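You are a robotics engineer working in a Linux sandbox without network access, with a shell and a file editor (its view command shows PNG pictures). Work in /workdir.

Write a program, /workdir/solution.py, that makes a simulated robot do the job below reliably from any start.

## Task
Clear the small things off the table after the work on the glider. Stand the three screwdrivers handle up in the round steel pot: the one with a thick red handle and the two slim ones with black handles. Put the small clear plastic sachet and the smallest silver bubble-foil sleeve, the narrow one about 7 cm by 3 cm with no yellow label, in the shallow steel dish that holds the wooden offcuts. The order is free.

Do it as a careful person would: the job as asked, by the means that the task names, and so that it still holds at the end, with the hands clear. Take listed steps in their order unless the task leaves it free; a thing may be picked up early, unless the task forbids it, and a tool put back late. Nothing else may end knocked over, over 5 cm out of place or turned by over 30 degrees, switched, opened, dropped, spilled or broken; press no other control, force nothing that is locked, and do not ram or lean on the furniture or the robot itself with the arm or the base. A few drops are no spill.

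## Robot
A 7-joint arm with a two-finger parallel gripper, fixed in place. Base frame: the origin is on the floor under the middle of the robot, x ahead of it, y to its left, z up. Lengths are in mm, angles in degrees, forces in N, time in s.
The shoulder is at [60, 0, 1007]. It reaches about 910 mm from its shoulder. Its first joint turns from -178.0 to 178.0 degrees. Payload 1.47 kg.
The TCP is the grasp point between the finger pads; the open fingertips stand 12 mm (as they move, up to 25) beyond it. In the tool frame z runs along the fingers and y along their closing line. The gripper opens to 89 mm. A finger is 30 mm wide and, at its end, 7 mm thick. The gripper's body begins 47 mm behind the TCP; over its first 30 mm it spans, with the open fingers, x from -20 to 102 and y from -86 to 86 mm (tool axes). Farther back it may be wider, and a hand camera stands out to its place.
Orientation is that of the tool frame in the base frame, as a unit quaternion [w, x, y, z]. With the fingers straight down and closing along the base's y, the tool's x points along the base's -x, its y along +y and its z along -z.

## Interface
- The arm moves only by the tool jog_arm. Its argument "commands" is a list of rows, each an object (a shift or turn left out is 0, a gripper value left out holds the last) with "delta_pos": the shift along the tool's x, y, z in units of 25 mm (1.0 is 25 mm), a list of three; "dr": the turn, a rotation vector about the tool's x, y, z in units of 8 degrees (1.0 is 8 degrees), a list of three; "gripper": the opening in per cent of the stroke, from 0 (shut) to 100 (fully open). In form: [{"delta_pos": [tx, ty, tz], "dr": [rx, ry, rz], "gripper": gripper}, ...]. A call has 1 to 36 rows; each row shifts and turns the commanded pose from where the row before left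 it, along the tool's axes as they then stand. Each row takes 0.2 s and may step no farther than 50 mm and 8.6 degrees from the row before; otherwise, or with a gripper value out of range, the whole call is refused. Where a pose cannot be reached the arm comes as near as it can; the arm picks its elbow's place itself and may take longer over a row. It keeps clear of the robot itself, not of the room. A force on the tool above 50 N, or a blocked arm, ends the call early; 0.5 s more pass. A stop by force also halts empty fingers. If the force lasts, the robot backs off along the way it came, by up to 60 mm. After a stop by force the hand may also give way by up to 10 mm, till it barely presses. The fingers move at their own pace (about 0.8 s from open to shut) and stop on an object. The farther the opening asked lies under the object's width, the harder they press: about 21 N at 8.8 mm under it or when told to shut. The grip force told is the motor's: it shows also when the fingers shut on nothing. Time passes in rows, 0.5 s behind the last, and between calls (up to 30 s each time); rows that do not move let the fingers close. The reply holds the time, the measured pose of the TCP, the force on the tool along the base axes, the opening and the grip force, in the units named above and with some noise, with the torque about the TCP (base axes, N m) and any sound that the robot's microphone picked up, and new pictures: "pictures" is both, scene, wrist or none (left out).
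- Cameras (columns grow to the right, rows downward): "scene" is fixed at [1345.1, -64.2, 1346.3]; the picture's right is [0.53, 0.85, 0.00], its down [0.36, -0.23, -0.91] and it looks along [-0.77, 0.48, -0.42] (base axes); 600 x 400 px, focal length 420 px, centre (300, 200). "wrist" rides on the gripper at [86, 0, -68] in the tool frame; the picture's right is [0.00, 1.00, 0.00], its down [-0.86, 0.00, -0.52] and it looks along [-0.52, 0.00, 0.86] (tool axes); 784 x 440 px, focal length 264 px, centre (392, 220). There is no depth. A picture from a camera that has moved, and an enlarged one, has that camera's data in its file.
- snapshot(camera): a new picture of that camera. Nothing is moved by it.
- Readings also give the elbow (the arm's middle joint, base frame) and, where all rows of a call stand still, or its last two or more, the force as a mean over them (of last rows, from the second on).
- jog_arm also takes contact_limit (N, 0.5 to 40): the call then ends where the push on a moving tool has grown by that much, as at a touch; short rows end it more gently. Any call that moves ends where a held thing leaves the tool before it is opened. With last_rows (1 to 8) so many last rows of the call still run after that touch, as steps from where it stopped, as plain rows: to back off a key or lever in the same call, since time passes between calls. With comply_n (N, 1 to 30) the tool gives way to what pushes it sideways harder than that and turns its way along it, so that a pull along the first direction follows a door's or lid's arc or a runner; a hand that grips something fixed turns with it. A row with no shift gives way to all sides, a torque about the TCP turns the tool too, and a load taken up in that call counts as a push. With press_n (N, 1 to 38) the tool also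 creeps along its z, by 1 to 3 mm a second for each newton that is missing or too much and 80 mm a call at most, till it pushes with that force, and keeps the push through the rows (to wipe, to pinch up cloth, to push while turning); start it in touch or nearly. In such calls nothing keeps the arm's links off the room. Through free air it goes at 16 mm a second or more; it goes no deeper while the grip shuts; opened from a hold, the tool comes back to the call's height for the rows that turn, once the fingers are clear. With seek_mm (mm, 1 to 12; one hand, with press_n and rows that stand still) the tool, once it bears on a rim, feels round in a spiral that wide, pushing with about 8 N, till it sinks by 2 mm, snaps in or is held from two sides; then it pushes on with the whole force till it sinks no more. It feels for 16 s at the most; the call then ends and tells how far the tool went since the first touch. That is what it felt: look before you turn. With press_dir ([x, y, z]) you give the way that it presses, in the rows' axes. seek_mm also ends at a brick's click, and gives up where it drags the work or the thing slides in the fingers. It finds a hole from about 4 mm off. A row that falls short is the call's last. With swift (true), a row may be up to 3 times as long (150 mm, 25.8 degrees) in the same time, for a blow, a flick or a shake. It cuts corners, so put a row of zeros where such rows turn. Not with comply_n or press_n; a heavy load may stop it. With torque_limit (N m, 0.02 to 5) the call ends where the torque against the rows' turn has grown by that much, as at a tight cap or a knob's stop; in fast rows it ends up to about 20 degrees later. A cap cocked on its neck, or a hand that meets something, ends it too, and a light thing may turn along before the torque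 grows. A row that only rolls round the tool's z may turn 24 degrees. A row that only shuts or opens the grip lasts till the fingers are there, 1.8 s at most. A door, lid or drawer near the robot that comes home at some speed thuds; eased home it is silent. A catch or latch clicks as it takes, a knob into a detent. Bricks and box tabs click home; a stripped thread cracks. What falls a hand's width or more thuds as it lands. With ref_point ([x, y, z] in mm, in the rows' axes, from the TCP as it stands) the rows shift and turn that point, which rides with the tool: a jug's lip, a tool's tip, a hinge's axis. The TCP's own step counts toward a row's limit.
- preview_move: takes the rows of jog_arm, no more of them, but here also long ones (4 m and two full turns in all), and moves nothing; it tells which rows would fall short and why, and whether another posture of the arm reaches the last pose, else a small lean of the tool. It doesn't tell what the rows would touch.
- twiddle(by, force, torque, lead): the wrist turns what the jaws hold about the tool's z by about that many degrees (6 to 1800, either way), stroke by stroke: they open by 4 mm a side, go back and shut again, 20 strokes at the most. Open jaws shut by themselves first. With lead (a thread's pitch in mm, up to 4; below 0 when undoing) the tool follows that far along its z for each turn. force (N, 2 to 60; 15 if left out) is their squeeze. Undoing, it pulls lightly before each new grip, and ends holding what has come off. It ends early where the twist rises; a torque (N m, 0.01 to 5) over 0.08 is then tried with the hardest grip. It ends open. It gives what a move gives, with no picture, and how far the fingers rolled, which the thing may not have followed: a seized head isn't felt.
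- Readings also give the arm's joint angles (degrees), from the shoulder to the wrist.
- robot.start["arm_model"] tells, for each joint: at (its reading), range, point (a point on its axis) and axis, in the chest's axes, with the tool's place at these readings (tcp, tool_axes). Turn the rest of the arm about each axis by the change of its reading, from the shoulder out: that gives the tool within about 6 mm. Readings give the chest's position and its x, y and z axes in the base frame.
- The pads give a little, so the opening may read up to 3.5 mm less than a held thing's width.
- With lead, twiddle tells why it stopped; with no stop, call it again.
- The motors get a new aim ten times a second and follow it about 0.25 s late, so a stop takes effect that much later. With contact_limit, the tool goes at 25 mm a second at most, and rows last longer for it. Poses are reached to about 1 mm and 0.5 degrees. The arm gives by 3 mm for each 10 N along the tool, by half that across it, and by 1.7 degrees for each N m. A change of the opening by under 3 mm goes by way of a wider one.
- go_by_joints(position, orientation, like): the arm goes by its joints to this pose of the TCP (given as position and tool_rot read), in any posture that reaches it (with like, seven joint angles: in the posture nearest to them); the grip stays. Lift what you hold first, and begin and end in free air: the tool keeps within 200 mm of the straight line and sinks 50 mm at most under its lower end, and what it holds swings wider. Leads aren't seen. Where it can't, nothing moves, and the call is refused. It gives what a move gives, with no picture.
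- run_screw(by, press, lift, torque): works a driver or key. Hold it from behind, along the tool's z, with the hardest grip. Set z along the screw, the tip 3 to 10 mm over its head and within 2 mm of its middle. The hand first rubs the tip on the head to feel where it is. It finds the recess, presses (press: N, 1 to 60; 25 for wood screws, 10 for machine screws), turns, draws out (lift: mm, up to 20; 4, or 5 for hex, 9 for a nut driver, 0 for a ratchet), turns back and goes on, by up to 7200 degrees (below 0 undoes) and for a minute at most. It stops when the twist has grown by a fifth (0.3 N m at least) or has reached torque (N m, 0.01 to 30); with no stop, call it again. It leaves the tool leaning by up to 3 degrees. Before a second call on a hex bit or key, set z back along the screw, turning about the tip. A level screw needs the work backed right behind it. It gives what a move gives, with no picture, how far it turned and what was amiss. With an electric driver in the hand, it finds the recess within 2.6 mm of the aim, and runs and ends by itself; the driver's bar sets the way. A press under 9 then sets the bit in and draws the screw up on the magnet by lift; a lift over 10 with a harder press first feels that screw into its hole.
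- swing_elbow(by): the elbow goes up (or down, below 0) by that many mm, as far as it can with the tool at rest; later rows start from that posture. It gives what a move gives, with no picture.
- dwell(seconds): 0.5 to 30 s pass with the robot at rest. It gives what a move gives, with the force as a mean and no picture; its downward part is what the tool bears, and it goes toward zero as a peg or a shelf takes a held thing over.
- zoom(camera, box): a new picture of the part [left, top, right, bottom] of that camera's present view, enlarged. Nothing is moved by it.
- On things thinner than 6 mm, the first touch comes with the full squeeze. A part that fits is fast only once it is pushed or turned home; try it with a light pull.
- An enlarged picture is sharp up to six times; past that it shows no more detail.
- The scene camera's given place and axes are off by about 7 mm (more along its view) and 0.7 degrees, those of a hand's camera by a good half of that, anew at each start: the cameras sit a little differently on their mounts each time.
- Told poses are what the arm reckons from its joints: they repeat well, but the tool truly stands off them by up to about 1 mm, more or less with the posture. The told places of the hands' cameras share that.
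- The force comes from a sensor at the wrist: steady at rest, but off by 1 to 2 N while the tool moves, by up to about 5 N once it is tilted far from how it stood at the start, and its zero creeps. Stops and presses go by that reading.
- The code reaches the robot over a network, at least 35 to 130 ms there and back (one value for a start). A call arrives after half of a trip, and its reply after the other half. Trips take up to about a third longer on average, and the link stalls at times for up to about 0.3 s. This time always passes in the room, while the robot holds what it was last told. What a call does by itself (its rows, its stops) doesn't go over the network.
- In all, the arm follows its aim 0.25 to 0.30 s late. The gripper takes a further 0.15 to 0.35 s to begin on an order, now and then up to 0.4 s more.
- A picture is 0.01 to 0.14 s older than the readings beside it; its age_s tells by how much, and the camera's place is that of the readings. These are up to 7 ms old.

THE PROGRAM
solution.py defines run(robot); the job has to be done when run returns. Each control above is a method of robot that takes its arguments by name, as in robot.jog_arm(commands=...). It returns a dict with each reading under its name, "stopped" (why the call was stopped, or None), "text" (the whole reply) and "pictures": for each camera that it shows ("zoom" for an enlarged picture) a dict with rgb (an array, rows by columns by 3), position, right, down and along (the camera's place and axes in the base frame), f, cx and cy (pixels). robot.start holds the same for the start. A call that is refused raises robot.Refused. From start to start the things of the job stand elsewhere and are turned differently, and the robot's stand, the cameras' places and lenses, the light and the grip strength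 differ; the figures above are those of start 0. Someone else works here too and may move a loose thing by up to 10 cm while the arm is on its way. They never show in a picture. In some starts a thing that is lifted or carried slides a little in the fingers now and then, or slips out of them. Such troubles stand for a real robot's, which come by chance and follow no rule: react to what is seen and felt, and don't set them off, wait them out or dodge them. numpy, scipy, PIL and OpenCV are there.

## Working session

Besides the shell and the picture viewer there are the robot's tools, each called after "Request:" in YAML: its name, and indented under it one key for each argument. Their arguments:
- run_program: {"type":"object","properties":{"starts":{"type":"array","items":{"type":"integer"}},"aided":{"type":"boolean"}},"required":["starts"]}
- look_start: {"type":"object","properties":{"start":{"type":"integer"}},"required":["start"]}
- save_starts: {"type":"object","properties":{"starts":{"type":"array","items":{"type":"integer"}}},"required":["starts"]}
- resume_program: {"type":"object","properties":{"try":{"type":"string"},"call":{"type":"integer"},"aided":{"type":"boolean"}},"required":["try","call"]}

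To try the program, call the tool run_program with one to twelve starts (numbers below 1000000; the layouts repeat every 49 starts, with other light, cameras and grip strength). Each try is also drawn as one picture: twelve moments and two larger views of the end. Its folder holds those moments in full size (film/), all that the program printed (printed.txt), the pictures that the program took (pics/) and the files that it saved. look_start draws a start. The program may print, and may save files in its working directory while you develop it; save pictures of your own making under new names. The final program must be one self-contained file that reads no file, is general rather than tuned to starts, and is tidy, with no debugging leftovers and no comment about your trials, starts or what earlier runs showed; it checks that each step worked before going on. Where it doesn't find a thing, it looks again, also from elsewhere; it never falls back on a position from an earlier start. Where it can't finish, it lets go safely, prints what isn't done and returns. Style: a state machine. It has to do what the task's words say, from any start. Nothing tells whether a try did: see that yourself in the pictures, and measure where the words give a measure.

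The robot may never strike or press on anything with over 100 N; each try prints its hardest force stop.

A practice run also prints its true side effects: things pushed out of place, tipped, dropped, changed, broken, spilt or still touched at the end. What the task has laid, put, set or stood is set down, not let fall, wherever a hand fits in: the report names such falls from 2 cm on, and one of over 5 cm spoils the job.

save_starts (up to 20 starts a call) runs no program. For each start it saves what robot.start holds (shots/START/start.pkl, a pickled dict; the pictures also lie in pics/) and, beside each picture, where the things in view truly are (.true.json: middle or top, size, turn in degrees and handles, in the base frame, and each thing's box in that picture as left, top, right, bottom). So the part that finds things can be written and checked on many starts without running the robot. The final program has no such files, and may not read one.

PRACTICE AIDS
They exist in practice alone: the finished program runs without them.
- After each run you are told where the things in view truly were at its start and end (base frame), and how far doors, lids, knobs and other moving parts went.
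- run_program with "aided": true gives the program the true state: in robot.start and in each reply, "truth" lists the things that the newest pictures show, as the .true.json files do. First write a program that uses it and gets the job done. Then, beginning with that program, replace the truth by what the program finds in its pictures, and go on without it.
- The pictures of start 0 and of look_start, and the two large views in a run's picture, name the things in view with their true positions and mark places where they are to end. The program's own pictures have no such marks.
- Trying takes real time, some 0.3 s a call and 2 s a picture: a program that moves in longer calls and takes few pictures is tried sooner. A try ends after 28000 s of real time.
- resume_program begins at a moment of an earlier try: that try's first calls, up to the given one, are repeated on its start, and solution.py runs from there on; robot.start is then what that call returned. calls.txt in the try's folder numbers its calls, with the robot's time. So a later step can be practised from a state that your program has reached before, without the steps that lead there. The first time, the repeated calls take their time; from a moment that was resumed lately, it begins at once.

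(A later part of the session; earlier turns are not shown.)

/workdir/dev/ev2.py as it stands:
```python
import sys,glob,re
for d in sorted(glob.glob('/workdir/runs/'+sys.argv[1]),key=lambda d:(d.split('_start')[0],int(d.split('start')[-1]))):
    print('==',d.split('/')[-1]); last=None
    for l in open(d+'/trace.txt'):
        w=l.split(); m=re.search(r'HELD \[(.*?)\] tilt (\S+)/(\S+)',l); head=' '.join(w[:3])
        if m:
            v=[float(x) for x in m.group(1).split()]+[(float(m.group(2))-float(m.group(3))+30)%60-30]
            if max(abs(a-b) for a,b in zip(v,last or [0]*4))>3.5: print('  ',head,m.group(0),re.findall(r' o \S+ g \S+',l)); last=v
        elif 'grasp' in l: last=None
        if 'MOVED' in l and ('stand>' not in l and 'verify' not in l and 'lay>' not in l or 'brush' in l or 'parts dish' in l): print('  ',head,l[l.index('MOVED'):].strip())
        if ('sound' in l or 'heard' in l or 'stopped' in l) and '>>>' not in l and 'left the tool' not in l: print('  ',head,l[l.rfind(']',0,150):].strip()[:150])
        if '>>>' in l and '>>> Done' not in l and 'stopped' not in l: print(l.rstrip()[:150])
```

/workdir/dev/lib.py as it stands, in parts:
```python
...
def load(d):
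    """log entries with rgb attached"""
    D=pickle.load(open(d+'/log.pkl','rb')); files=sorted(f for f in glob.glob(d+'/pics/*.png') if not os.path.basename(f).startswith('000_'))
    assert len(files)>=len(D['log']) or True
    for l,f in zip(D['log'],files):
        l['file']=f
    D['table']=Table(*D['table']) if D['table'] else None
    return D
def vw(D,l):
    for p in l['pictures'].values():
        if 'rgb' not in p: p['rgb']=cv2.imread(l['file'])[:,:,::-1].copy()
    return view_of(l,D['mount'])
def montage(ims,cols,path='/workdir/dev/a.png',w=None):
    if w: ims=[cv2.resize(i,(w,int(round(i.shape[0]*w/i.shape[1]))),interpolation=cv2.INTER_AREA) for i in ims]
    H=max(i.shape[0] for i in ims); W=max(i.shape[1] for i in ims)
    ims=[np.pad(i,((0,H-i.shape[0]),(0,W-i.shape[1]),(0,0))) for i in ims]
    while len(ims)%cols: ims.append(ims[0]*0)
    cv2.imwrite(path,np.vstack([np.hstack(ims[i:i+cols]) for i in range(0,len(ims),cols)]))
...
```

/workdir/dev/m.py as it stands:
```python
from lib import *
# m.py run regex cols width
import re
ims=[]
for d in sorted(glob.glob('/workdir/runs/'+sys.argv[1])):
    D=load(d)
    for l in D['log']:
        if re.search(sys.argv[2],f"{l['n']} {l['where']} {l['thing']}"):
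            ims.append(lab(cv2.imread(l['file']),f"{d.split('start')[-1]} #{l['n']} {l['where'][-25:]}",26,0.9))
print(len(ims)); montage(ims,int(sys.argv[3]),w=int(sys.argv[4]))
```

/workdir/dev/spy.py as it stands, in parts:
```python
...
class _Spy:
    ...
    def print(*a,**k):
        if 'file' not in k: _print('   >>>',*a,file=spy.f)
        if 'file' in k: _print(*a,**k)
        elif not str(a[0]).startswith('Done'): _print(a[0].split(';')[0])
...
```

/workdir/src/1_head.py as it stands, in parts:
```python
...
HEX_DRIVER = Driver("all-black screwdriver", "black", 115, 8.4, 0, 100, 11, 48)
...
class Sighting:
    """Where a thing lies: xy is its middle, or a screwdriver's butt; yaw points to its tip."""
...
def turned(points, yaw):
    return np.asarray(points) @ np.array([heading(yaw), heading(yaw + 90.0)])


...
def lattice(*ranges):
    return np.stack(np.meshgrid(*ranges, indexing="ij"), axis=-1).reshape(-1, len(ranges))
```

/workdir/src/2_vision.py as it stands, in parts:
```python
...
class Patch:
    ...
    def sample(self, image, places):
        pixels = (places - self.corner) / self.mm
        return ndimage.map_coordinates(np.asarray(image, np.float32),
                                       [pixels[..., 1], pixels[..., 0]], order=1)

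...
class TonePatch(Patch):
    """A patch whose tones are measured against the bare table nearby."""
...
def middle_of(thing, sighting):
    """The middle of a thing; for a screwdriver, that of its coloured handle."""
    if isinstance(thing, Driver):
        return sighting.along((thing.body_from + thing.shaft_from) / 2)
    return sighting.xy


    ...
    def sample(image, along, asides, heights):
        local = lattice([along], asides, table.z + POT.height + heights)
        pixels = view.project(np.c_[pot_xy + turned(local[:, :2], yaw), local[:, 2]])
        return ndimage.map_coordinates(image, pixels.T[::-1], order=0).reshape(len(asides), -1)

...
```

Request:
run_program:
  starts: [131,98,80,106,126,123,133,111,112,70,102,77]
  aided: true

```text
start 131: the program ran to its end; ended at 442 s after 296 calls; force stops 0; side effects: none; picture: runs/025_start131/film.png
truly, at the start (base frame, mm): hex driver middle [589.0, 476.0, 804.0], turned -151.0 degrees; brush pot middle [689.0, 175.0, 840.0], turned 88.0 degrees; foam model stand middle [761.0, 674.0, 943.0], turned -45.0 degrees; precision screwdriver middle [470.0, 4.0, 804.0], turned -62.0 degrees; flat screwdriver middle [366.0, 127.0, 809.0], turned 135.0 degrees; padded propeller sleeve middle [437.0, 504.0, 804.0], turned 124.0 degrees; parts dish middle [396.0, 382.0, 809.0], turned -45.0 degrees; small spares sachet middle [224.0, 394.0, 802.0], turned 86.0 degrees; balsa offcut middle [408.0, 350.0, 810.0], turned -65.0 degrees; balsa offcut middle [393.0, 382.0, 810.0], turned -95.0 degrees; balsa offcut middle [378.0, 414.0, 810.0], turned -125.0 degrees
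truly, at the end (base frame, mm): hex driver middle [661.0, 242.0, 804.0], turned -34.0 degrees; brush pot middle [689.0, 175.0, 840.0], turned 88.0 degrees; foam model stand middle [761.0, 674.0, 943.0], turned -45.0 degrees; precision screwdriver middle [689.0, 166.0, 858.0], turned -59.0 degrees; flat screwdriver middle [705.0, 165.0, 878.0], turned -51.0 degrees; padded propeller sleeve middle [429.0, 389.0, 808.0], turned 120.0 degrees; parts dish middle [399.0, 385.0, 809.0], turned -45.0 degrees; small spares sachet middle [355.0, 395.0, 806.0], turned 78.0 degrees; balsa offcut middle [411.0, 354.0, 810.0], turned -65.0 degrees; balsa offcut middle [396.0, 385.0, 810.0], turned -95.0 degrees; balsa offcut middle [381.0, 417.0, 810.0], turned -124.0 degrees
truly, parts that move: starboard aileron turns from -18 (shut) to 18 (open) degrees: 5.5 at the start, 5.5 to 5.5 on the way, 5.5 at the end; checker test button slides from 0 (shut) to 2 (open) mm: -0 at the start, -0 to -0 on the way, -0 at the end; port aileron turns from -18 (shut) to 18 (open) degrees: 0 at the start, 0 to 0 on the way, 0 at the end
stand: stopped in row 24: the held thing left the tool
grasp: the all-black screwdriver no longer shows in its place
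grasp: the all-black screwdriver no longer shows in its place
grasp: the all-black screwdriver no longer shows in its place
approach: no way to grasp the all-black screwdriver
approach: no way to grasp the all-black screwdriver
approach: no way to grasp the all-black screwdriver
Not done: the all-black screwdriver was not seen in the steel pot.

start 98: the program ran to its end; ended at 392 s after 240 calls; force stops 0; side effects: none; picture: runs/025_start98/film.png
truly, at the start (base frame, mm): hex driver middle [589.0, 476.0, 804.0], turned -151.0 degrees; brush pot middle [650.0, 234.0, 840.0], turned 22.0 degrees; foam model stand middle [761.0, 674.0, 943.0], turned -45.0 degrees; precision screwdriver middle [588.0, -24.0, 804.0], turned 39.0 degrees; flat screwdriver middle [487.0, 70.0, 809.0], turned 88.0 degrees; padded propeller sleeve middle [280.0, 583.0, 804.0], turned 69.0 degrees; parts dish middle [396.0, 382.0, 809.0], turned -45.0 degrees; balsa offcut middle [408.0, 350.0, 810.0], turned -65.0 degrees
truly, at the end (base frame, mm): hex driver middle [653.0, 226.0, 854.0], turned -16.0 degrees; brush pot middle [650.0, 234.0, 840.0], turned 22.0 degrees; foam model stand middle [761.0, 674.0, 943.0], turned -45.0 degrees; precision screwdriver middle [661.0, 239.0, 859.0], turned -31.0 degrees; flat screwdriver middle [655.0, 232.0, 875.0], turned -17.0 degrees; padded propeller sleeve middle [424.0, 390.0, 808.0], turned 118.0 degrees; parts dish middle [395.0, 388.0, 809.0], turned -45.0 degrees; small spares sachet middle [362.0, 395.0, 806.0], turned -93.0 degrees; balsa offcut middle [404.0, 353.0, 810.0], turned -49.0 degrees; balsa offcut middle [399.0, 386.0, 810.0], turned -70.0 degrees; balsa offcut middle [377.0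, 420.0, 810.0], turned -125.0 degrees
truly, parts that move: starboard aileron turns from -18 (shut) to 18 (open) degrees: 5.5 at the start, 5.5 to 5.5 on the way, 5.5 at the end; checker test button slides from 0 (shut) to 2 (open) mm: -0 at the start, -0 to -0 on the way, -0 at the end; port aileron turns from -18 (shut) to 18 (open) degrees: 0 at the start, 0 to 0 on the way, 0 at the end
stand: stopped in row 17: the held thing left the tool

start 80: the program ran to its end; ended at 382 s after 250 calls; force stops 0; side effects: none; picture: runs/025_start80/film.png
truly, at the start (base frame, mm): hex driver middle [589.0, 476.0, 804.0], turned -151.0 degrees; brush pot middle [691.0, 181.0, 840.0], turned 118.0 degrees; foam model stand middle [761.0, 674.0, 943.0], turned -45.0 degrees; precision screwdriver middle [788.0, 131.0, 804.0], turned 7.0 degrees; flat screwdriver middle [599.0, -20.0, 809.0], turned -40.0 degrees; padded propeller sleeve middle [348.0, 540.0, 804.0], turned -7.0 degrees; parts dish middle [396.0, 382.0, 809.0], turned -45.0 degrees; small spares sachet middle [257.0, 469.0, 802.0], turned 48.0 degrees; balsa offcut middle [408.0, 350.0, 810.0], turned -65.0 degrees
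truly, at the end (base frame, mm): brush pot middle [691.0, 181.0, 840.0], turned 118.0 degrees; foam model stand middle [761.0, 674.0, 943.0], turned -45.0 degrees; precision screwdriver middle [698.0, 178.0, 858.0], turned 8.0 degrees; flat screwdriver middle [691.0, 180.0, 881.0], turned -42.0 degrees; padded propeller sleeve middle [422.0, 390.0, 808.0], turned 119.0 degrees; parts dish middle [397.0, 383.0, 809.0], turned -44.0 degrees; small spares sachet middle [355.0, 391.0, 806.0], turned 85.0 degrees; balsa offcut middle [410.0, 351.0, 810.0], turned -64.0 degrees; balsa offcut middle [394.0, 383.0, 810.0], turned -94.0 degrees; balsa offcut middle [379.0, 415.0, 810.0], turned -124.0 degrees
truly, parts that move: starboard aileron turns from -18 (shut) to 18 (open) degrees: 5.5 at the start, 5.5 to 5.5 on the way, 5.5 at the end; port pushrod slides from -3 (shut) to 3 (open) mm: -0 at the start, -0 to -0 on the way, -0 at the end; checker test button slides from 0 (shut) to 2 (open) mm: -0 at the start, -0 to -0 on the way, -0 at the end; charger mode dial turns from -35 (shut) to 35 (open) degrees: -35 at the start, -35 to -35 on the way, -35 at the end; port aileron turns from -18 (shut) to 18 (open) degrees: 0 at the start, 0 to 0 on the way, 0 at the end; servo tester knob turns from -70 (shut) to 70 (open) degrees: 0 at the start, 0 to 0 on the way, 0 at the end
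approach: the all-black screwdriver no longer shows in its place

start 106: the program ran to its end; ended at 392 s after 263 calls; force stops 0; side effects: none; picture: runs/025_start106/film.png
truly, at the start (base frame, mm): hex driver middle [589.0, 406.0, 804.0], turned -151.0 degrees; brush pot middle [736.0, 128.0, 840.0], turned -71.0 degrees; foam model stand middle [761.0, 603.0, 943.0], turned -45.0 degrees; precision screwdriver middle [668.0, -147.0, 804.0], turned 53.0 degrees; flat screwdriver middle [501.0, -61.0, 809.0], turned -26.0 degrees; padded propeller sleeve middle [305.0, 533.0, 804.0], turned -92.0 degrees; parts dish middle [396.0, 311.0, 809.0], turned -45.0 degrees; small spares sachet middle [274.0, 390.0, 802.0], turned -71.0 degrees; balsa offcut middle [408.0, 279.0, 810.0], turned -65.0 degrees; balsa offcut middle [393.0, 311.0, 810.0], turned -95.0 degrees; balsa offcut middle [378.0, 343.0, 810.0], turned -125.0 degrees; port pushrod middle [673.0, 542.0, 1093.0], slid to -0.0 (shut -3.0, open 3.0); starboard aileron middle [782.0, 417.0, 1086.0], turned to 5.5 degrees (shut -18.0, open 18.0); carbon glider wing middle [685.0, 544.0, 1095.0], turned -45.0 degrees; port aileron middle [559.0, 644.0, 1086.0], turned to 0.0 degrees (shut -18.0, open 18.0)
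truly, at the end (base frame, mm): hex driver middle [738.0, 122.0, 854.0], turned -53.0 degrees; brush pot middle [736.0, 128.0, 840.0], turned -71.0 degrees; foam model stand middle [761.0, 603.0, 943.0], turned -45.0 degrees; precision screwdriver middle [732.0, 139.0, 858.0], turned 61.0 degrees; flat screwdriver middle [751.0, 140.0, 877.0], turned 62.0 degrees; padded propeller sleeve middle [423.0, 320.0, 808.0], turned 119.0 degrees; parts dish middle [398.0, 312.0, 809.0], turned -44.0 degrees; small spares sachet middle [361.0, 325.0, 806.0], turned -94.0 degrees; balsa offcut middle [410.0, 281.0, 810.0], turned -64.0 degrees; balsa offcut middle [395.0, 312.0, 810.0], turned -94.0 degrees; balsa offcut middle [380.0, 344.0, 810.0], turned -124.0 degrees; port pushrod middle [673.0, 542.0, 1093.0], slid to -0.0 (shut -3.0, open 3.0); port aileron middle [559.0, 644.0, 1086.0], turned to 0.0 degrees (shut -18.0, open 18.0); carbon glider wing middle [685.0, 544.0, 1095.0], turned -45.0 degrees
truly, parts that move: port pushrod slides from -3 (shut) to 3 (open) mm: -0 at the start, -0 to -0 on the way, -0 at the end; starboard aileron turns from -18 (shut) to 18 (open) degrees: 5.5 at the start, 5.5 to 5.5 on the way, 5.5 at the end; port aileron turns from -18 (shut) to 18 (open) degrees: 0 at the start, 0 to 0 on the way, 0 at the end; checker test button slides from 0 (shut) to 2 (open) mm: -0 at the start, -0 to -0 on the way, -0 at the end; charger mode dial turns from -35 (shut) to 35 (open) degrees: -35 at the start, -35 to -35 on the way, -35 at the end; second folding propeller half turns from 0 (shut) to 85 (open) degrees: -0 at the start, -0 to -0 on the way, -0 at the end; servo tester knob turns from -70 (shut) to 70 (open) degrees: 0 at the start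, 0 to 0 on the way, 0 at the end
stand: stopped in row 27: the held thing left the tool

start 126: the program ran to its end; ended at 374 s after 246 calls; force stops 0; side effects: none; picture: runs/025_start126/film.png
truly, at the start (base frame, mm): hex driver middle [554.0, 441.0, 804.0], turned -151.0 degrees; brush pot middle [718.0, 95.0, 840.0], turned 22.0 degrees; foam model stand middle [726.0, 638.0, 943.0], turned -45.0 degrees; precision screwdriver middle [535.0, 17.0, 804.0], turned -174.0 degrees; flat screwdriver middle [614.0, 188.0, 809.0], turned 24.0 degrees; padded propeller sleeve middle [271.0, 488.0, 804.0], turned 47.0 degrees; parts dish middle [360.0, 347.0, 809.0], turned -45.0 degrees; small spares sachet middle [205.0, 406.0, 802.0], turned 39.0 degrees
truly, at the end (base frame, mm): brush pot middle [718.0, 95.0, 840.0], turned 22.0 degrees; foam model stand middle [726.0, 638.0, 943.0], turned -45.0 degrees; flat screwdriver middle [722.0, 90.0, 875.0], turned -48.0 degrees; padded propeller sleeve middle [392.0, 353.0, 808.0], turned 121.0 degrees; parts dish middle [362.0, 348.0, 809.0], turned -44.0 degrees; small spares sachet middle [321.0, 353.0, 806.0], turned 85.0 degrees; balsa offcut middle [375.0, 316.0, 810.0], turned -64.0 degrees; balsa offcut middle [361.0, 348.0, 810.0], turned -93.0 degrees; balsa offcut middle [344.0, 380.0, 810.0], turned -124.0 degrees; port aileron middle [524.0, 679.0, 1086.0], turned to 0.0 degrees (shut -18.0, open 18.0); carbon glider wing middle [650.0, 579.0, 1095.0], turned -45.0 degrees
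truly, parts that move: starboard aileron turns from -18 (shut) to 18 (open) degrees: 5.5 at the start, 5.5 to 5.5 on the way, 5.5 at the end; port aileron turns from -18 (shut) to 18 (open) degrees: 0 at the start, 0 to 0 on the way, 0 at the end; checker test button slides from 0 (shut) to 2 (open) mm: -0 at the start, -0 to -0 on the way, -0 at the end; charger mode dial turns from -35 (shut) to 35 (open) degrees: -35 at the start, -35 to -35 on the way, -35 at the end
grasp: stopped in row 6: the held thing left the tool
turn: stopped in row 18: the held thing left the tool

start 123: the program ran to its end; ended at 304 s after 199 calls; force stops 0; side effects: none; picture: runs/025_start123/film.png
truly, at the start (base frame, mm): hex driver middle [554.0, 441.0, 804.0], turned -151.0 degrees; brush pot middle [606.0, 264.0, 840.0], turned -112.0 degrees; foam model stand middle [726.0, 638.0, 943.0], turned -45.0 degrees; precision screwdriver middle [771.0, 150.0, 804.0], turned 172.0 degrees; flat screwdriver middle [344.0, 168.0, 809.0], turned 13.0 degrees; padded propeller sleeve middle [240.0, 482.0, 804.0], turned -124.0 degrees; parts dish middle [360.0, 347.0, 809.0], turned -45.0 degrees; small spares sachet middle [141.0, 261.0, 802.0], turned 25.0 degrees
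truly, at the end (base frame, mm): hex driver middle [605.0, 254.0, 854.0], turned -40.0 degrees; brush pot middle [606.0, 264.0, 840.0], turned -112.0 degrees; foam model stand middle [726.0, 638.0, 943.0], turned -45.0 degrees; flat screwdriver middle [609.0, 259.0, 875.0], turned -39.0 degrees; padded propeller sleeve middle [385.0, 358.0, 808.0], turned 116.0 degrees; parts dish middle [360.0, 350.0, 809.0], turned -45.0 degrees; small spares sachet middle [319.0, 357.0, 806.0], turned 84.0 degrees; balsa offcut middle [372.0, 318.0, 810.0], turned -65.0 degrees; balsa offcut middle [358.0, 350.0, 810.0], turned -94.0 degrees; balsa offcut middle [343.0, 382.0, 810.0], turned -125.0 degrees; port aileron middle [524.0, 679.0, 1086.0], turned to 0.0 degrees (shut -18.0, open 18.0); carbon glider wing middle [650.0, 579.0, 1095.0], turned -45.0 degrees
truly, parts that move: starboard aileron turns from -18 (shut) to 18 (open) degrees: 5.5 at the start, 5.5 to 5.5 on the way, 5.5 at the end; port aileron turns from -18 (shut) to 18 (open) degrees: 0 at the start, 0 to 0 on the way, 0 at the end
approach: the foil sleeve no longer shows in its place

start 133: the program ran to its end; ended at 353 s after 222 calls; force stops 0; side effects: none; picture: runs/025_start133/film.png
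truly, at the start (base frame, mm): hex driver middle [554.0, 441.0, 804.0], turned -151.0 degrees; brush pot middle [668.0, 156.0, 840.0], turned -151.0 degrees; foam model stand middle [726.0, 638.0, 943.0], turned -45.0 degrees; precision screwdriver middle [599.0, 43.0, 804.0], turned -115.0 degrees; flat screwdriver middle [453.0, 40.0, 809.0], turned -26.0 degrees; padded propeller sleeve middle [296.0, 525.0, 804.0], turned 37.0 degrees; parts dish middle [361.0, 346.0, 809.0], turned -45.0 degrees; small spares sachet middle [169.0, 446.0, 802.0], turned 176.0 degrees; balsa offcut middle [343.0, 378.0, 810.0], turned -125.0 degrees; balsa offcut middle [358.0, 346.0, 810.0], turned -95.0 degrees; balsa offcut middle [373.0, 315.0, 810.0], turned -65.0 degrees
truly, at the end (base frame, mm): hex driver middle [669.0, 148.0, 854.0], turned -41.0 degrees; brush pot middle [668.0, 156.0, 840.0], turned -151.0 degrees; foam model stand middle [726.0, 638.0, 943.0], turned -45.0 degrees; precision screwdriver middle [679.0, 156.0, 858.0], turned -48.0 degrees; flat screwdriver middle [671.0, 151.0, 875.0], turned -46.0 degrees; padded propeller sleeve middle [387.0, 351.0, 808.0], turned 117.0 degrees; parts dish middle [360.0, 348.0, 809.0], turned -45.0 degrees; small spares sachet middle [318.0, 355.0, 806.0], turned 76.0 degrees; balsa offcut middle [372.0, 317.0, 810.0], turned -65.0 degrees; balsa offcut middle [356.0, 348.0, 810.0], turned -92.0 degrees; balsa offcut middle [342.0, 380.0, 810.0], turned -125.0 degrees; port aileron middle [524.0, 679.0, 1086.0], turned to 0.0 degrees (shut -18.0, open 18.0); carbon glider wing middle [650.0, 579.0, 1095.0], turned -45.0 degrees
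truly, parts that move: port aileron turns from -18 (shut) to 18 (open) degrees: 0 at the start, 0 to 0 on the way, 0 at the end; starboard aileron turns from -18 (shut) to 18 (open) degrees: 5.5 at the start, 5.5 to 5.5 on the way, 5.5 at the end; checker test button slides from 0 (shut) to 2 (open) mm: -0 at the start, -0 to -0 on the way, -0 at the end; second folding propeller half turns from 0 (shut) to 85 (open) degrees: -0 at the start, -0 to -0 on the way, -0 at the end
approach: the red screwdriver no longer shows in its place

start 111: the program ran to its end; ended at 355 s after 229 calls; force stops 0; side effects: none; picture: runs/025_start111/film.png
truly, at the start (base frame, mm): hex driver middle [654.0, -80.0, 804.0], turned 164.0 degrees; brush pot middle [563.0, -287.0, 840.0], turned -165.0 degrees; foam model stand middle [915.0, -63.0, 943.0], turned -90.0 degrees; precision screwdriver middle [293.0, -286.0, 804.0], turned -113.0 degrees; flat screwdriver middle [285.0, -418.0, 809.0], turned -10.0 degrees; padded propeller sleeve middle [536.0, 188.0, 804.0], turned 74.0 degrees; parts dish middle [450.0, -10.0, 809.0], turned -90.0 degrees; small spares sachet middle [373.0, 217.0, 802.0], turned 88.0 degrees; balsa offcut middle [460.0, 25.0, 810.0], turned -170.0 degrees; balsa offcut middle [448.0, -8.0, 810.0], turned -140.0 degrees; balsa offcut middle [436.0, -41.0, 810.0], turned -110.0 degrees
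truly, at the end (base frame, mm): hex driver middle [555.0, -292.0, 854.0], turned -97.0 degrees; brush pot middle [563.0, -287.0, 840.0], turned -165.0 degrees; foam model stand middle [915.0, -63.0, 943.0], turned -90.0 degrees; precision screwdriver middle [563.0, -298.0, 860.0], turned -80.0 degrees; flat screwdriver middle [562.0, -292.0, 875.0], turned -97.0 degrees; padded propeller sleeve middle [479.0, -27.0, 808.0], turned 75.0 degrees; parts dish middle [455.0, -11.0, 809.0], turned -88.0 degrees; small spares sachet middle [432.0, 21.0, 806.0], turned 28.0 degrees; balsa offcut middle [453.0, -9.0, 810.0], turned -138.0 degrees; balsa offcut middle [464.0, 24.0, 810.0], turned -168.0 degrees; balsa offcut middle [440.0, -43.0, 810.0], turned -102.0 degrees; port aileron middle [801.0, 109.0, 1086.0], turned to 0.0 degrees (shut -18.0, open 18.0); carbon glider wing middle [819.0, -50.0, 1095.0], turned -90.0 degrees; starboard aileron middle [798.0, -209.0, 1086.0], turned to 5.5 degrees (shut -18.0, open 18.0); padded wing sleeve middle [716.0, -24.0, 806.0], turned -90.0 degrees; padded tail sleeve middle [735.0, 112.0, 805.0], turned -90.0 degrees
truly, parts that move: port aileron turns from -18 (shut) to 18 (open) degrees: 0 at the start, 0 to 0 on the way, 0 at the end; servo tester knob turns from -70 (shut) to 70 (open) degrees: 0 at the start, 0 to 0 on the way, 0 at the end; second folding propeller half turns from 0 (shut) to 85 (open) degrees: -0 at the start, -0 to -0 on the way, -0 at the end; starboard aileron turns from -18 (shut) to 18 (open) degrees: 5.5 at the start, 5.5 to 5.5 on the way, 5.5 at the end; checker test button slides from 0 (shut) to 2 (open) mm: -0 at the start, -0 to -0 on the way, -0 at the end
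grasp: the all-black screwdriver no longer shows in its place

start 112: the program ran to its end; ended at 285 s after 190 calls; force stops 0; side effects: none; picture: runs/025_start112/film.png
truly, at the start (base frame, mm): hex driver middle [519.0, 476.0, 804.0], turned -151.0 degrees; brush pot middle [527.0, 284.0, 840.0], turned 126.0 degrees; foam model stand middle [691.0, 673.0, 943.0], turned -45.0 degrees; precision screwdriver middle [489.0, 82.0, 804.0], turned 120.0 degrees; flat screwdriver middle [400.0, 223.0, 809.0], turned 114.0 degrees; padded propeller sleeve middle [235.0, 546.0, 804.0], turned -142.0 degrees; parts dish middle [325.0, 382.0, 809.0], turned -45.0 degrees; small spares sachet middle [139.0, 415.0, 802.0], turned -23.0 degrees; balsa offcut middle [308.0, 414.0, 810.0], turned -125.0 degrees; balsa offcut middle [322.0, 382.0, 810.0], turned -95.0 degrees; balsa offcut middle [337.0, 350.0, 810.0], turned -65.0 degrees
truly, at the end (base frame, mm): hex driver middle [532.0, 293.0, 855.0], turned 120.0 degrees; brush pot middle [527.0, 284.0, 840.0], turned 126.0 degrees; foam model stand middle [691.0, 673.0, 943.0], turned -45.0 degrees; precision screwdriver middle [523.0, 291.0, 858.0], turned 126.0 degrees; flat screwdriver middle [526.0, 289.0, 875.0], turned 118.0 degrees; padded propeller sleeve middle [354.0, 387.0, 808.0], turned 118.0 degrees; parts dish middle [326.0, 383.0, 809.0], turned -45.0 degrees; small spares sachet middle [290.0, 394.0, 806.0], turned -111.0 degrees; balsa offcut middle [338.0, 351.0, 810.0], turned -65.0 degrees; balsa offcut middle [323.0, 383.0, 810.0], turned -95.0 degrees; balsa offcut middle [308.0, 415.0, 810.0], turned -125.0 degrees; port aileron middle [489.0, 714.0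, 1086.0], turned to 0.0 degrees (shut -18.0, open 18.0); carbon glider wing middle [614.0, 614.0, 1095.0], turned -45.0 degrees
truly, parts that move: port aileron turns from -18 (shut) to 18 (open) degrees: 0 at the start, 0 to 0 on the way, 0 at the end; starboard aileron turns from -18 (shut) to 18 (open) degrees: 5.5 at the start, 5.5 to 5.5 on the way, 5.5 at the end

start 70: the program ran to its end; ended at 293 s after 187 calls; force stops 0; side effects: none; picture: runs/025_start70/film.png
truly, at the start (base frame, mm): hex driver middle [554.0, 512.0, 804.0], turned -151.0 degrees; brush pot middle [527.0, 273.0, 840.0], turned -3.0 degrees; foam model stand middle [726.0, 709.0, 943.0], turned -45.0 degrees; precision screwdriver middle [550.0, 147.0, 804.0], turned -149.0 degrees; flat screwdriver middle [503.0, -38.0, 809.0], turned 148.0 degrees; padded propeller sleeve middle [355.0, 564.0, 804.0], turned -16.0 degrees; parts dish middle [360.0, 417.0, 809.0], turned -45.0 degrees; small spares sachet middle [169.0, 563.0, 802.0], turned -36.0 degrees; balsa offcut middle [372.0, 386.0, 810.0], turned -65.0 degrees; balsa offcut middle [358.0, 417.0, 810.0], turned -95.0 degrees; balsa offcut middle [343.0, 449.0, 810.0], turned -125.0 degrees
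truly, at the end (base frame, mm): hex driver middle [531.0, 286.0, 856.0], turned 144.0 degrees; brush pot middle [527.0, 273.0, 840.0], turned -3.0 degrees; foam model stand middle [726.0, 709.0, 943.0], turned -45.0 degrees; precision screwdriver middle [518.0, 275.0, 858.0], turned 124.0 degrees; flat screwdriver middle [532.0, 255.0, 878.0], turned -74.0 degrees; padded propeller sleeve middle [388.0, 424.0, 808.0], turned 112.0 degrees; parts dish middle [362.0, 418.0, 809.0], turned -45.0 degrees; small spares sachet middle [324.0, 431.0, 806.0], turned -96.0 degrees; balsa offcut middle [374.0, 387.0, 810.0], turned -65.0 degrees; balsa offcut middle [359.0, 418.0, 810.0], turned -95.0 degrees; balsa offcut middle [344.0, 450.0, 810.0], turned -125.0 degrees
truly, parts that move: starboard aileron turns from -18 (shut) to 18 (open) degrees: 5.5 at the start, 5.5 to 5.5 on the way, 5.5 at the end; checker test button slides from 0 (shut) to 2 (open) mm: -0 at the start, -0 to -0 on the way, -0 at the end; port aileron turns from -18 (shut) to 18 (open) degrees: 0 at the start, 0 to 0 on the way, 0 at the end; servo tester knob turns from -70 (shut) to 70 (open) degrees: 0 at the start, 0 to 0 on the way, 0 at the end; top table drawer unit drawer slides from 0 (shut) to 445 (open) mm: 0 at the start, 0 to 0 on the way, 0 at the end

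start 102: the program ran to its end; ended at 356 s after 225 calls; force stops 0; side effects: none; picture: runs/025_start102/film.png
truly, at the start (base frame, mm): hex driver middle [589.0, 476.0, 804.0], turned -151.0 degrees; brush pot middle [670.0, 254.0, 840.0], turned 171.0 degrees; foam model stand middle [761.0, 674.0, 943.0], turned -45.0 degrees; precision screwdriver middle [697.0, -72.0, 804.0], turned 152.0 degrees; flat screwdriver middle [660.0, 130.0, 809.0], turned -44.0 degrees; padded propeller sleeve middle [346.0, 567.0, 804.0], turned 50.0 degrees; parts dish middle [396.0, 382.0, 809.0], turned -45.0 degrees; small spares sachet middle [176.0, 432.0, 802.0], turned -36.0 degrees
truly, at the end (base frame, mm): hex driver middle [669.0, 245.0, 854.0], turned -43.0 degrees; brush pot middle [670.0, 254.0, 840.0], turned 171.0 degrees; foam model stand middle [761.0, 674.0, 943.0], turned -45.0 degrees; precision screwdriver middle [679.0, 253.0, 858.0], turned -45.0 degrees; flat screwdriver middle [670.0, 248.0, 875.0], turned -56.0 degrees; padded propeller sleeve middle [424.0, 388.0, 808.0], turned 117.0 degrees; parts dish middle [396.0, 384.0, 809.0], turned -45.0 degrees; small spares sachet middle [354.0, 391.0, 806.0], turned 78.0 degrees; balsa offcut middle [408.0, 353.0, 810.0], turned -65.0 degrees; balsa offcut middle [393.0, 384.0, 810.0], turned -95.0 degrees; balsa offcut middle [378.0, 416.0, 810.0], turned -125.0 degrees
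truly, parts that move: starboard aileron turns from -18 (shut) to 18 (open) degrees: 5.5 at the start, 5.5 to 5.5 on the way, 5.5 at the end; checker test button slides from 0 (shut) to 2 (open) mm: -0 at the start, -0 to -0 on the way, -0 at the end; port aileron turns from -18 (shut) to 18 (open) degrees: 0 at the start, 0 to 0 on the way, 0 at the end; servo tester knob turns from -70 (shut) to 70 (open) degrees: 0 at the start, 0 to 0 on the way, 0 at the end; top table drawer unit drawer slides from 0 (shut) to 445 (open) mm: 0 at the start, 0 to 0 on the way, 0 at the end
lay: stopped in row 8: the held thing left the tool

start 77: the program ran to its end; ended at 334 s after 208 calls; force stops 0; side effects: none; picture: runs/025_start77/film.png
truly, at the start (base frame, mm): hex driver middle [554.0, 441.0, 804.0], turned -151.0 degrees; brush pot middle [718.0, 95.0, 840.0], turned 22.0 degrees; foam model stand middle [726.0, 638.0, 943.0], turned -45.0 degrees; precision screwdriver middle [535.0, 17.0, 804.0], turned -174.0 degrees; flat screwdriver middle [614.0, 188.0, 809.0], turned 24.0 degrees; padded propeller sleeve middle [271.0, 488.0, 804.0], turned 47.0 degrees; parts dish middle [360.0, 347.0, 809.0], turned -45.0 degrees; small spares sachet middle [205.0, 406.0, 802.0], turned 39.0 degrees; balsa offcut middle [358.0, 347.0, 810.0], turned -95.0 degrees; balsa offcut middle [343.0, 378.0, 810.0], turned -125.0 degrees; balsa offcut middle [373.0, 315.0, 810.0], turned -65.0 degrees; port aileron middle [524.0, 679.0, 1086.0], turned to 0.0 degrees (shut -18.0, open 18.0); carbon glider wing middle [650.0, 579.0, 1095.0], turned -45.0 degrees; starboard aileron middle [747.0, 452.0, 1086.0], turned to 5.5 degrees (shut -18.0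, open 18.0)
truly, at the end (base frame, mm): brush pot middle [718.0, 95.0, 840.0], turned 22.0 degrees; foam model stand middle [726.0, 638.0, 943.0], turned -45.0 degrees; flat screwdriver middle [721.0, 90.0, 875.0], turned -58.0 degrees; padded propeller sleeve middle [390.0, 355.0, 808.0], turned 118.0 degrees; parts dish middle [365.0, 350.0, 809.0], turned -44.0 degrees; small spares sachet middle [325.0, 354.0, 806.0], turned 86.0 degrees; balsa offcut middle [377.0, 318.0, 810.0], turned -64.0 degrees; balsa offcut middle [362.0, 350.0, 810.0], turned -94.0 degrees; balsa offcut middle [346.0, 381.0, 810.0], turned -124.0 degrees; port aileron middle [524.0, 679.0, 1086.0], turned to 0.0 degrees (shut -18.0, open 18.0); carbon glider wing middle [650.0, 579.0, 1095.0], turned -45.0 degrees
truly, parts that move: port aileron turns from -18 (shut) to 18 (open) degrees: 0 at the start, 0 to 0 on the way, 0 at the end; starboard aileron turns from -18 (shut) to 18 (open) degrees: 5.5 at the start, 5.5 to 5.5 on the way, 5.5 at the end; checker test button slides from 0 (shut) to 2 (open) mm: -0 at the start, -0 to -0 on the way, -0 at the end; charger mode dial turns from -35 (shut) to 35 (open) degrees: -35 at the start, -35 to -35 on the way, -35 at the end
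```

```bash
cd /workdir/dev; python ev2.py '025*' | cut -c1-170; grep -n "travel\|>>>\|grasp>view" ../runs/025_start131/trace.txt | sed -n 3,32p | cut -c1-150; python m.py '025_start131' '(grasp>view|approach>view|close_view).*all-black' 4 480
```

```text
== 025_start70
   109 t174 stand>carry>travel HELD [-0 0 7] tilt 95/90 [' o 18.0 g 27.7']
== 025_start77
   173 t284 lay>let_go>grip MOVED padded propeller sleeve [1 0 -11] tilt 0 MOVED parts dish [4 3 0] tilt 0
== 025_start80
   38 t60 approach>travel MOVED hex driver [-54 -27 0] tilt 0
   >>> approach: the all-black screwdriver no longer shows in its place
== 025_start98
   103 t170 stand>carry>travel HELD [-46 46 199] tilt 0/22 [' o 0.0 g 20.9']
   162 t269 stand>lower_tip>move HELD [-2 -0 4] tilt 93/90 [' o 18.0 g 28.3']
   204 t338 lay>let_go>grip MOVED padded propeller sleeve [2 2 -6] tilt 0 MOVED parts dish [4 3 0] tilt 0
   232 t381 lay>let_go>grip MOVED padded propeller sleeve [-3 3 0] tilt 0 MOVED parts dish [-5 3 0] tilt 0
== 025_start102
   190 t301 lay>carry>travel HELD [-21 -61 34] tilt 0/1 [' o 23.3 g 0.0']
   212 t333 lay>carry>travel HELD [4 2 -0] tilt 0/0 [' o 28.9 g 22.5']
== 025_start106
   157 t238 stand>carry>travel HELD [64 -16 136] tilt 135/64 [' o 0.0 g 22.8']
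   180 t268 grasp>shift>move HELD [1 0 -1] tilt 136/0 [' o 17.9 g 27.9']
   184 t273 stand>carry>travel HELD [1 1 3] tilt 88/90 [' o 17.9 g 28.2']
   193 t292 stand>lower_tip>feel HELD [1 1 3] tilt 91/86 [' o 17.9 g 28.4']
   252 t378 lay>touch_down>feel HELD [4 2 -0] tilt 0/0 [' o 28.8 g 19.1']
== 025_start111
   38 t59 grasp>move MOVED hex driver [-42 38 0] tilt 0
   >>> grasp: the all-black screwdriver no longer shows in its place
   194 t308 lay>let_go>grip MOVED padded propeller sleeve [3 0 -7] tilt 0 MOVED parts dish [4 -1 0] tilt 0
== 025_start112
   147 t224 grasp>shift>move HELD [-5 -2 0] tilt 1/0 [' o 24.3 g 6.6']
== 025_start123
   135 t212 approach>travel MOVED padded propeller sleeve [-79 -46 0] tilt 0
   >>> approach: the foil sleeve no longer shows in its place
== 025_start126
   74 t115 grasp>shift>move HELD [-21 -0 21] tilt 45/0 [' o 0.0 g 18.9']
   91 t137 grasp>shift>move HELD [-1 -2 -1] tilt 44/0 [' o 8.5 g 25.5']
   93 t143 stand>carry>travel HELD [1 -1 -3] tilt 92/90 [' o 8.5 g 26.3']
   125 t192 turn>set_down>carry>travel HELD [12 -3 28] tilt 0/0 [' o 0.0 g 20.9']
   145 t222 grasp>shift>move HELD [7 0 -2] tilt 0/0 [' o 18.1 g 25.8']
   231 t350 grasp>shift>move HELD [-4 -2 -1] tilt 0/0 [' o 28.9 g 16.6']
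== 025_start131
   46 t76 stand>carry>travel HELD [126 17 93] tilt 120/90 [' o 0.0 g 22.9']
   >>> grasp: the all-black screwdriver no longer shows in its place
   >>> grasp: the all-black screwdriver no longer shows in its place
   >>> grasp: the all-black screwdriver no longer shows in its place
   215 t329 lay>let_go>grip MOVED padded propeller sleeve [3 3 -12] tilt 0 MOVED parts dish [4 3 0] tilt 0
   >>> approach: no way to grasp the all-black screwdriver
   >>> approach: no way to grasp the all-black screwdriver
   >>> approach: no way to grasp the all-black screwdriver
   >>> Not done: the all-black screwdriver was not seen in the steel pot.
== 025_start133
   97 t162 approach>travel MOVED flat screwdriver [26 58 0] tilt 0
   >>> approach: the red screwdriver no longer shows in its place
24:35 t58 approach>travel [527.0 441.7 883.2 29.4 39.9] o 60.0 g 0.1 F [0.0 0.3 1.1] q [54 24 -15 116 -48 3 61]   
31:42   PIC grasp>view 
34:46 t76 stand>carry>travel [639.1 244.2 1011.7 125.3 -49.7] o 0.0 g 22.9 F [-0.6 -0.6 0.2] q [24 32 22 78 -61 87 -69] stopped in row 24: the held th
35:   >>> stand: stopped in row 24: the held thing left the tool; the commanded pose is now the measured one
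38:50 t86 locate>seek>inspect>go_over>travel [552.1 230.8 1014.3 25.3 24.8] o 60.0 g 0.0 F [0.0 0.2 0.4] q [-2 -4 26 122 3 36 -2]   
40:53 t88 locate>seek>inspect>go_over>travel [581.5 203.5 1014.8 21.3 25.1] o 60.0 g 0.0 F [-0.1 -0.1 0.3] q [-4 -1 25 119 1 37 -1]   
43:57 t92 approach>travel [646.1 251.6 882.6 -34.1 15.2] o 60.0 g 0.1 F [-0.1 0.1 0.2] q [14 33 17 89 -28 55 77]   
50:64   PIC grasp>view 
51:   >>> grasp: the all-black screwdriver no longer shows in its place
54:68 t108 locate>seek>inspect>go_over>travel [581.4 205.2 1015.1 21.3 25.2] o 60.0 g 0.0 F [-0.3 -0.1 0.6] q [-6 -1 28 119 0 36 0]   
57:72 t112 approach>travel [645.6 251.2 882.4 -33.6 14.9] o 60.0 g 0.0 F [-0.5 0.1 0.1] q [13 33 17 89 -28 55 76]   
64:79   PIC grasp>view 
65:   >>> grasp: the all-black screwdriver no longer shows in its place
68:83 t128 survey>rest>travel [431.0 146.8 1116.7 -33.8 -0.2] o 60.0 g 0.1 F [0.0 0.0 -0.1] q [0 -16 18 108 5 87 51]   
87:112 t168 locate>seek>inspect>go_over>travel [582.0 204.2 1014.1 21.1 25.3] o 60.0 g 0.1 F [-0.3 -0.1 0.4] q [11 -1 11 119 0 36 0]   
90:116 t172 approach>travel [645.5 251.5 882.4 -33.6 15.3] o 60.0 g 0.1 F [-0.2 0.1 0.5] q [24 32 4 90 -20 53 72]   
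97:123   PIC grasp>view 
98:   >>> grasp: the all-black screwdriver no longer shows in its place
101:127 t188 locate>seek>inspect>go_over>travel [398.8 -9.8 1015.2 -1.2 24.8] o 60.0 g 0.0 F [-0.2 -0.1 0.5] q [14 -49 -13 156 -16 48 12]   
104:131 t194 approach>travel [502.4 -56.2 883.3 118.0 40.1] o 60.0 g 0.1 F [0.4 0.1 0.2] q [101 -60 -101 102 -22 85 -109]   
111:138   PIC grasp>view 
114:142 t211 stand>carry>travel [637.5 244.4 1014.4 125.9 -49.9] o 8.4 g 28.3 F [-0.5 -0.4 0.1] q [175 -67 -87 79 -113 125 -67]    HELD [-0 0 0] tilt 
124:153 t234 verify>seek>inspect>go_over>travel [599.3 150.8 1014.3 15.8 25.0] o 60.4 g 0.1 F [0.1 0.4 0.7] q [133 -92 -57 113 -98 104 45]   
127:157 t237 locate>rest>travel [444.9 108.7 1117.3 15.4 0.0] o 60.4 g 0.0 F [0.4 0.1 0.2] q [136 -77 -43 100 -62 131 57]   
129:160 t244 locate>seek>inspect>go_over>travel [306.2 133.6 1015.2 28.5 24.6] o 60.4 g 0.1 F [0.1 0.4 1.1] q [24 -65 4 163 5 57 -4]   
132:164 t248 approach>travel [305.8 189.3 884.0 -45.1 39.8] o 60.4 g 0.1 F [-0.7 -0.1 0.5] q [0 -33 62 155 -13 51 109]   
139:171   PIC grasp>view 
142:175 t268 stand>carry>travel [641.7 242.3 1092.6 125.5 -50.3] o 18.0 g 27.4 F [-0.6 -0.3 -0.1] q [34 30 10 68 -54 90 -79]    HELD [1 0 -1] tilt 90/
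152:186 t292 verify>seek>inspect>go_over>travel [599.3 150.9 1014.8 15.7 24.9] o 60.0 g 0.0 F [0.6 0.2 0.6] q [7 -1 8 119 0 37 -0]   
155:190 t296 locate>seek>inspect>go_over>travel [343.5 323.4 1013.0 48.2 24.9] o 60.0 g 0.0 F [0.6 0.2 1.0] q [28 -28 19 143 14 39 -10]   
16
```

View /workdir/dev/a.png

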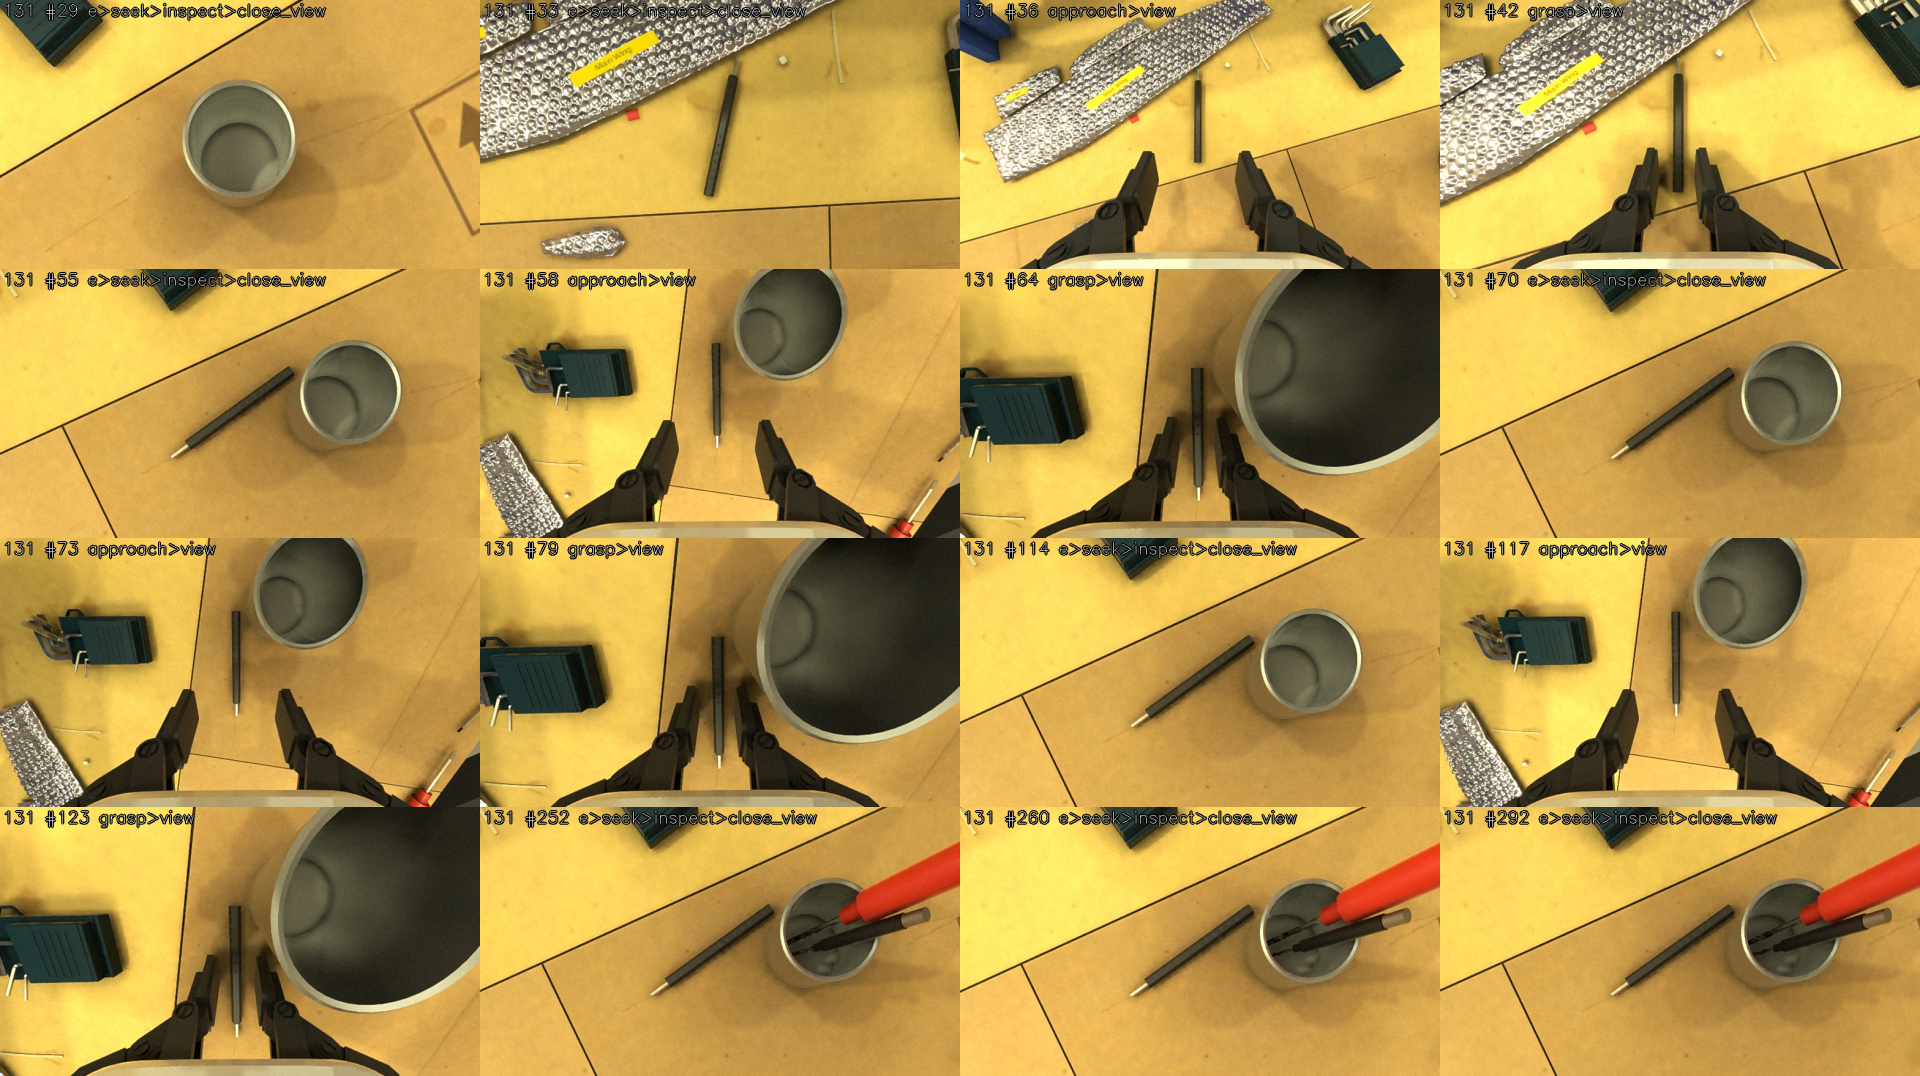

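```bash
cd /workdir/dev; python -W ignore - <<'E'
from lib import *
D=load('../runs/025_start131'); ims=[]
for n in (42,64,123):
    l=[l for l in D['log'] if l['n']==n][0]; v=vw(D,l); th=HEX_DRIVER; s=Sighting(*l['places'][th.name],1)
    p=TonePatch(v,D['table'],th.height/2,middle_of(th,s),100.,.5)
    pl=s.xy+turned(lattice(np.arange(3.,97,4),[0.]),s.yaw)
    np.set_printoptions(precision=2); print(p.sample(p.light,pl),p.sample(p.seen,pl).min())
    ims+=[p.rgb.astype('u1')[...,::-1],cv2.cvtColor(np.clip(200+p.light*150,0,255).astype('u1'),8)]
montage(ims,6,w=320); print(D['table'])
E
cat pc.py | head -40; cat pg.py
```

```text
[-1.12 -1.19 -1.21 -1.2  -1.17 -1.07 -1.05 -0.87 -0.87 -0.82 -0.81 -0.78 -0.78 -0.74 -0.71 -0.82 -0.86 -0.99 -1.15 -1.2  -1.21 -1.25 -1.25 -1.31] 1.0
[-0.88 -0.83 -0.87 -0.86 -0.86 -0.87 -0.88 -0.89 -1.13 -0.98 -1.02 -0.65 -0.79 -0.4  -0.37 -0.38 -0.38 -0.35 -0.32 -0.32 -0.32 -0.31 -0.31 -0.33] 1.0
[-0.84 -0.85 -0.85 -0.86 -0.86 -0.83 -0.82 -0.87 -0.99 -0.93 -0.95 -0.66 -0.74 -0.35 -0.3  -0.29 -0.3  -0.24 -0.23 -0.23 -0.26 -0.25 -0.29 -0.29] 1.0
Table(z=np.float64(799.4652249394994), tone=array([-0.92,  0.24,  5.51], dtype=float32))
from lib import *
ims=[]
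for d in sorted(glob.glob('../runs/009*')+glob.glob('../runs/01[015]*')):
    D=load(d); T=D['table']; L=D['log']
    for a,l in zip(L,L[1:]):
        if l['where']=='stand>view' and a['where']=='stand>view':
            v=vw(D,l); th=[t for t in ORDER if t.name==l['thing']][0]; pot=l['places'][POT.name][0]; yaw=bearing(v.tool_axes[:,1])+90
            if not passes_rim(v,T,th,pot,yaw):
                im=v.rgb[:,:,::-1].copy()
                aside = (v.tcp[:2] - pot) @ heading(yaw + 90.0) + np.array([-3,3.])
                for al,h in((-30,np.array([-3,4])),(30,np.array([-6,-1]))):
                    loc=lattice([al],aside,T.z+80+h)
                    for p in v.project(np.c_[pot+turned(loc[:,:2],yaw),loc[:,2]]): cv2.circle(im,(int(p[0]),int(p[1])),1,(0,255,0))
                ims.append(lab(im[:330,280:500],d.split('start')[-1]+' '+str(l['n'])))
print(len(ims)); montage(ims,5)
from lib import *
def sizes(b,a):
    out=[]
    for new in ((b.light-a.light<-0.35)|(b.red-a.red>.35),(abs(b.light-a.light)>0.35)|(b.red-a.red>.35),(abs(b.light-a.light)>0.25)|(b.red-a.red>.35)):
        _,lb,st,_=cv2.connectedComponentsWithStats(morph(new,cv2.MORPH_OPEN,6).astype('u1')); s=st[1:,4]*.25
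        out+=[s.max(initial=0),s.sum()]
    return out
pos=[];neg=[]
for d in sorted(glob.glob('../runs/00[789]*')+glob.glob('../runs/01[015]*')):
    D=load(d); T=D['table']; prev=None
    for l in D['log']:
        if 'close' in l['where'] and 'screwdriver' in l['thing'] and POT.name in l['places']:
            v=vw(D,l); xy=l['places'][POT.name][0]
            if abs(v.project(np.r_[xy,880])[0]-v.rgb.shape[1]/2)>40: continue
            f=find(v,T,[POT],xy,75,0.5)[POT]
            if not f: continue
            C=Contents(v,T,POT,f[0]); n=len(l['done'])+('verify' in l['where'])
            if prev: (pos if n>prev[1] else neg).append(sizes(C,prev[0])+[int(d.split('start')[-1])])
            prev=C,n
pos=np.array(pos);neg=np.array(neg); print(len(pos),len(neg)); print(np.sort(pos,0)[:5]); print(neg[np.argsort(neg[:,4])][-5:])
```

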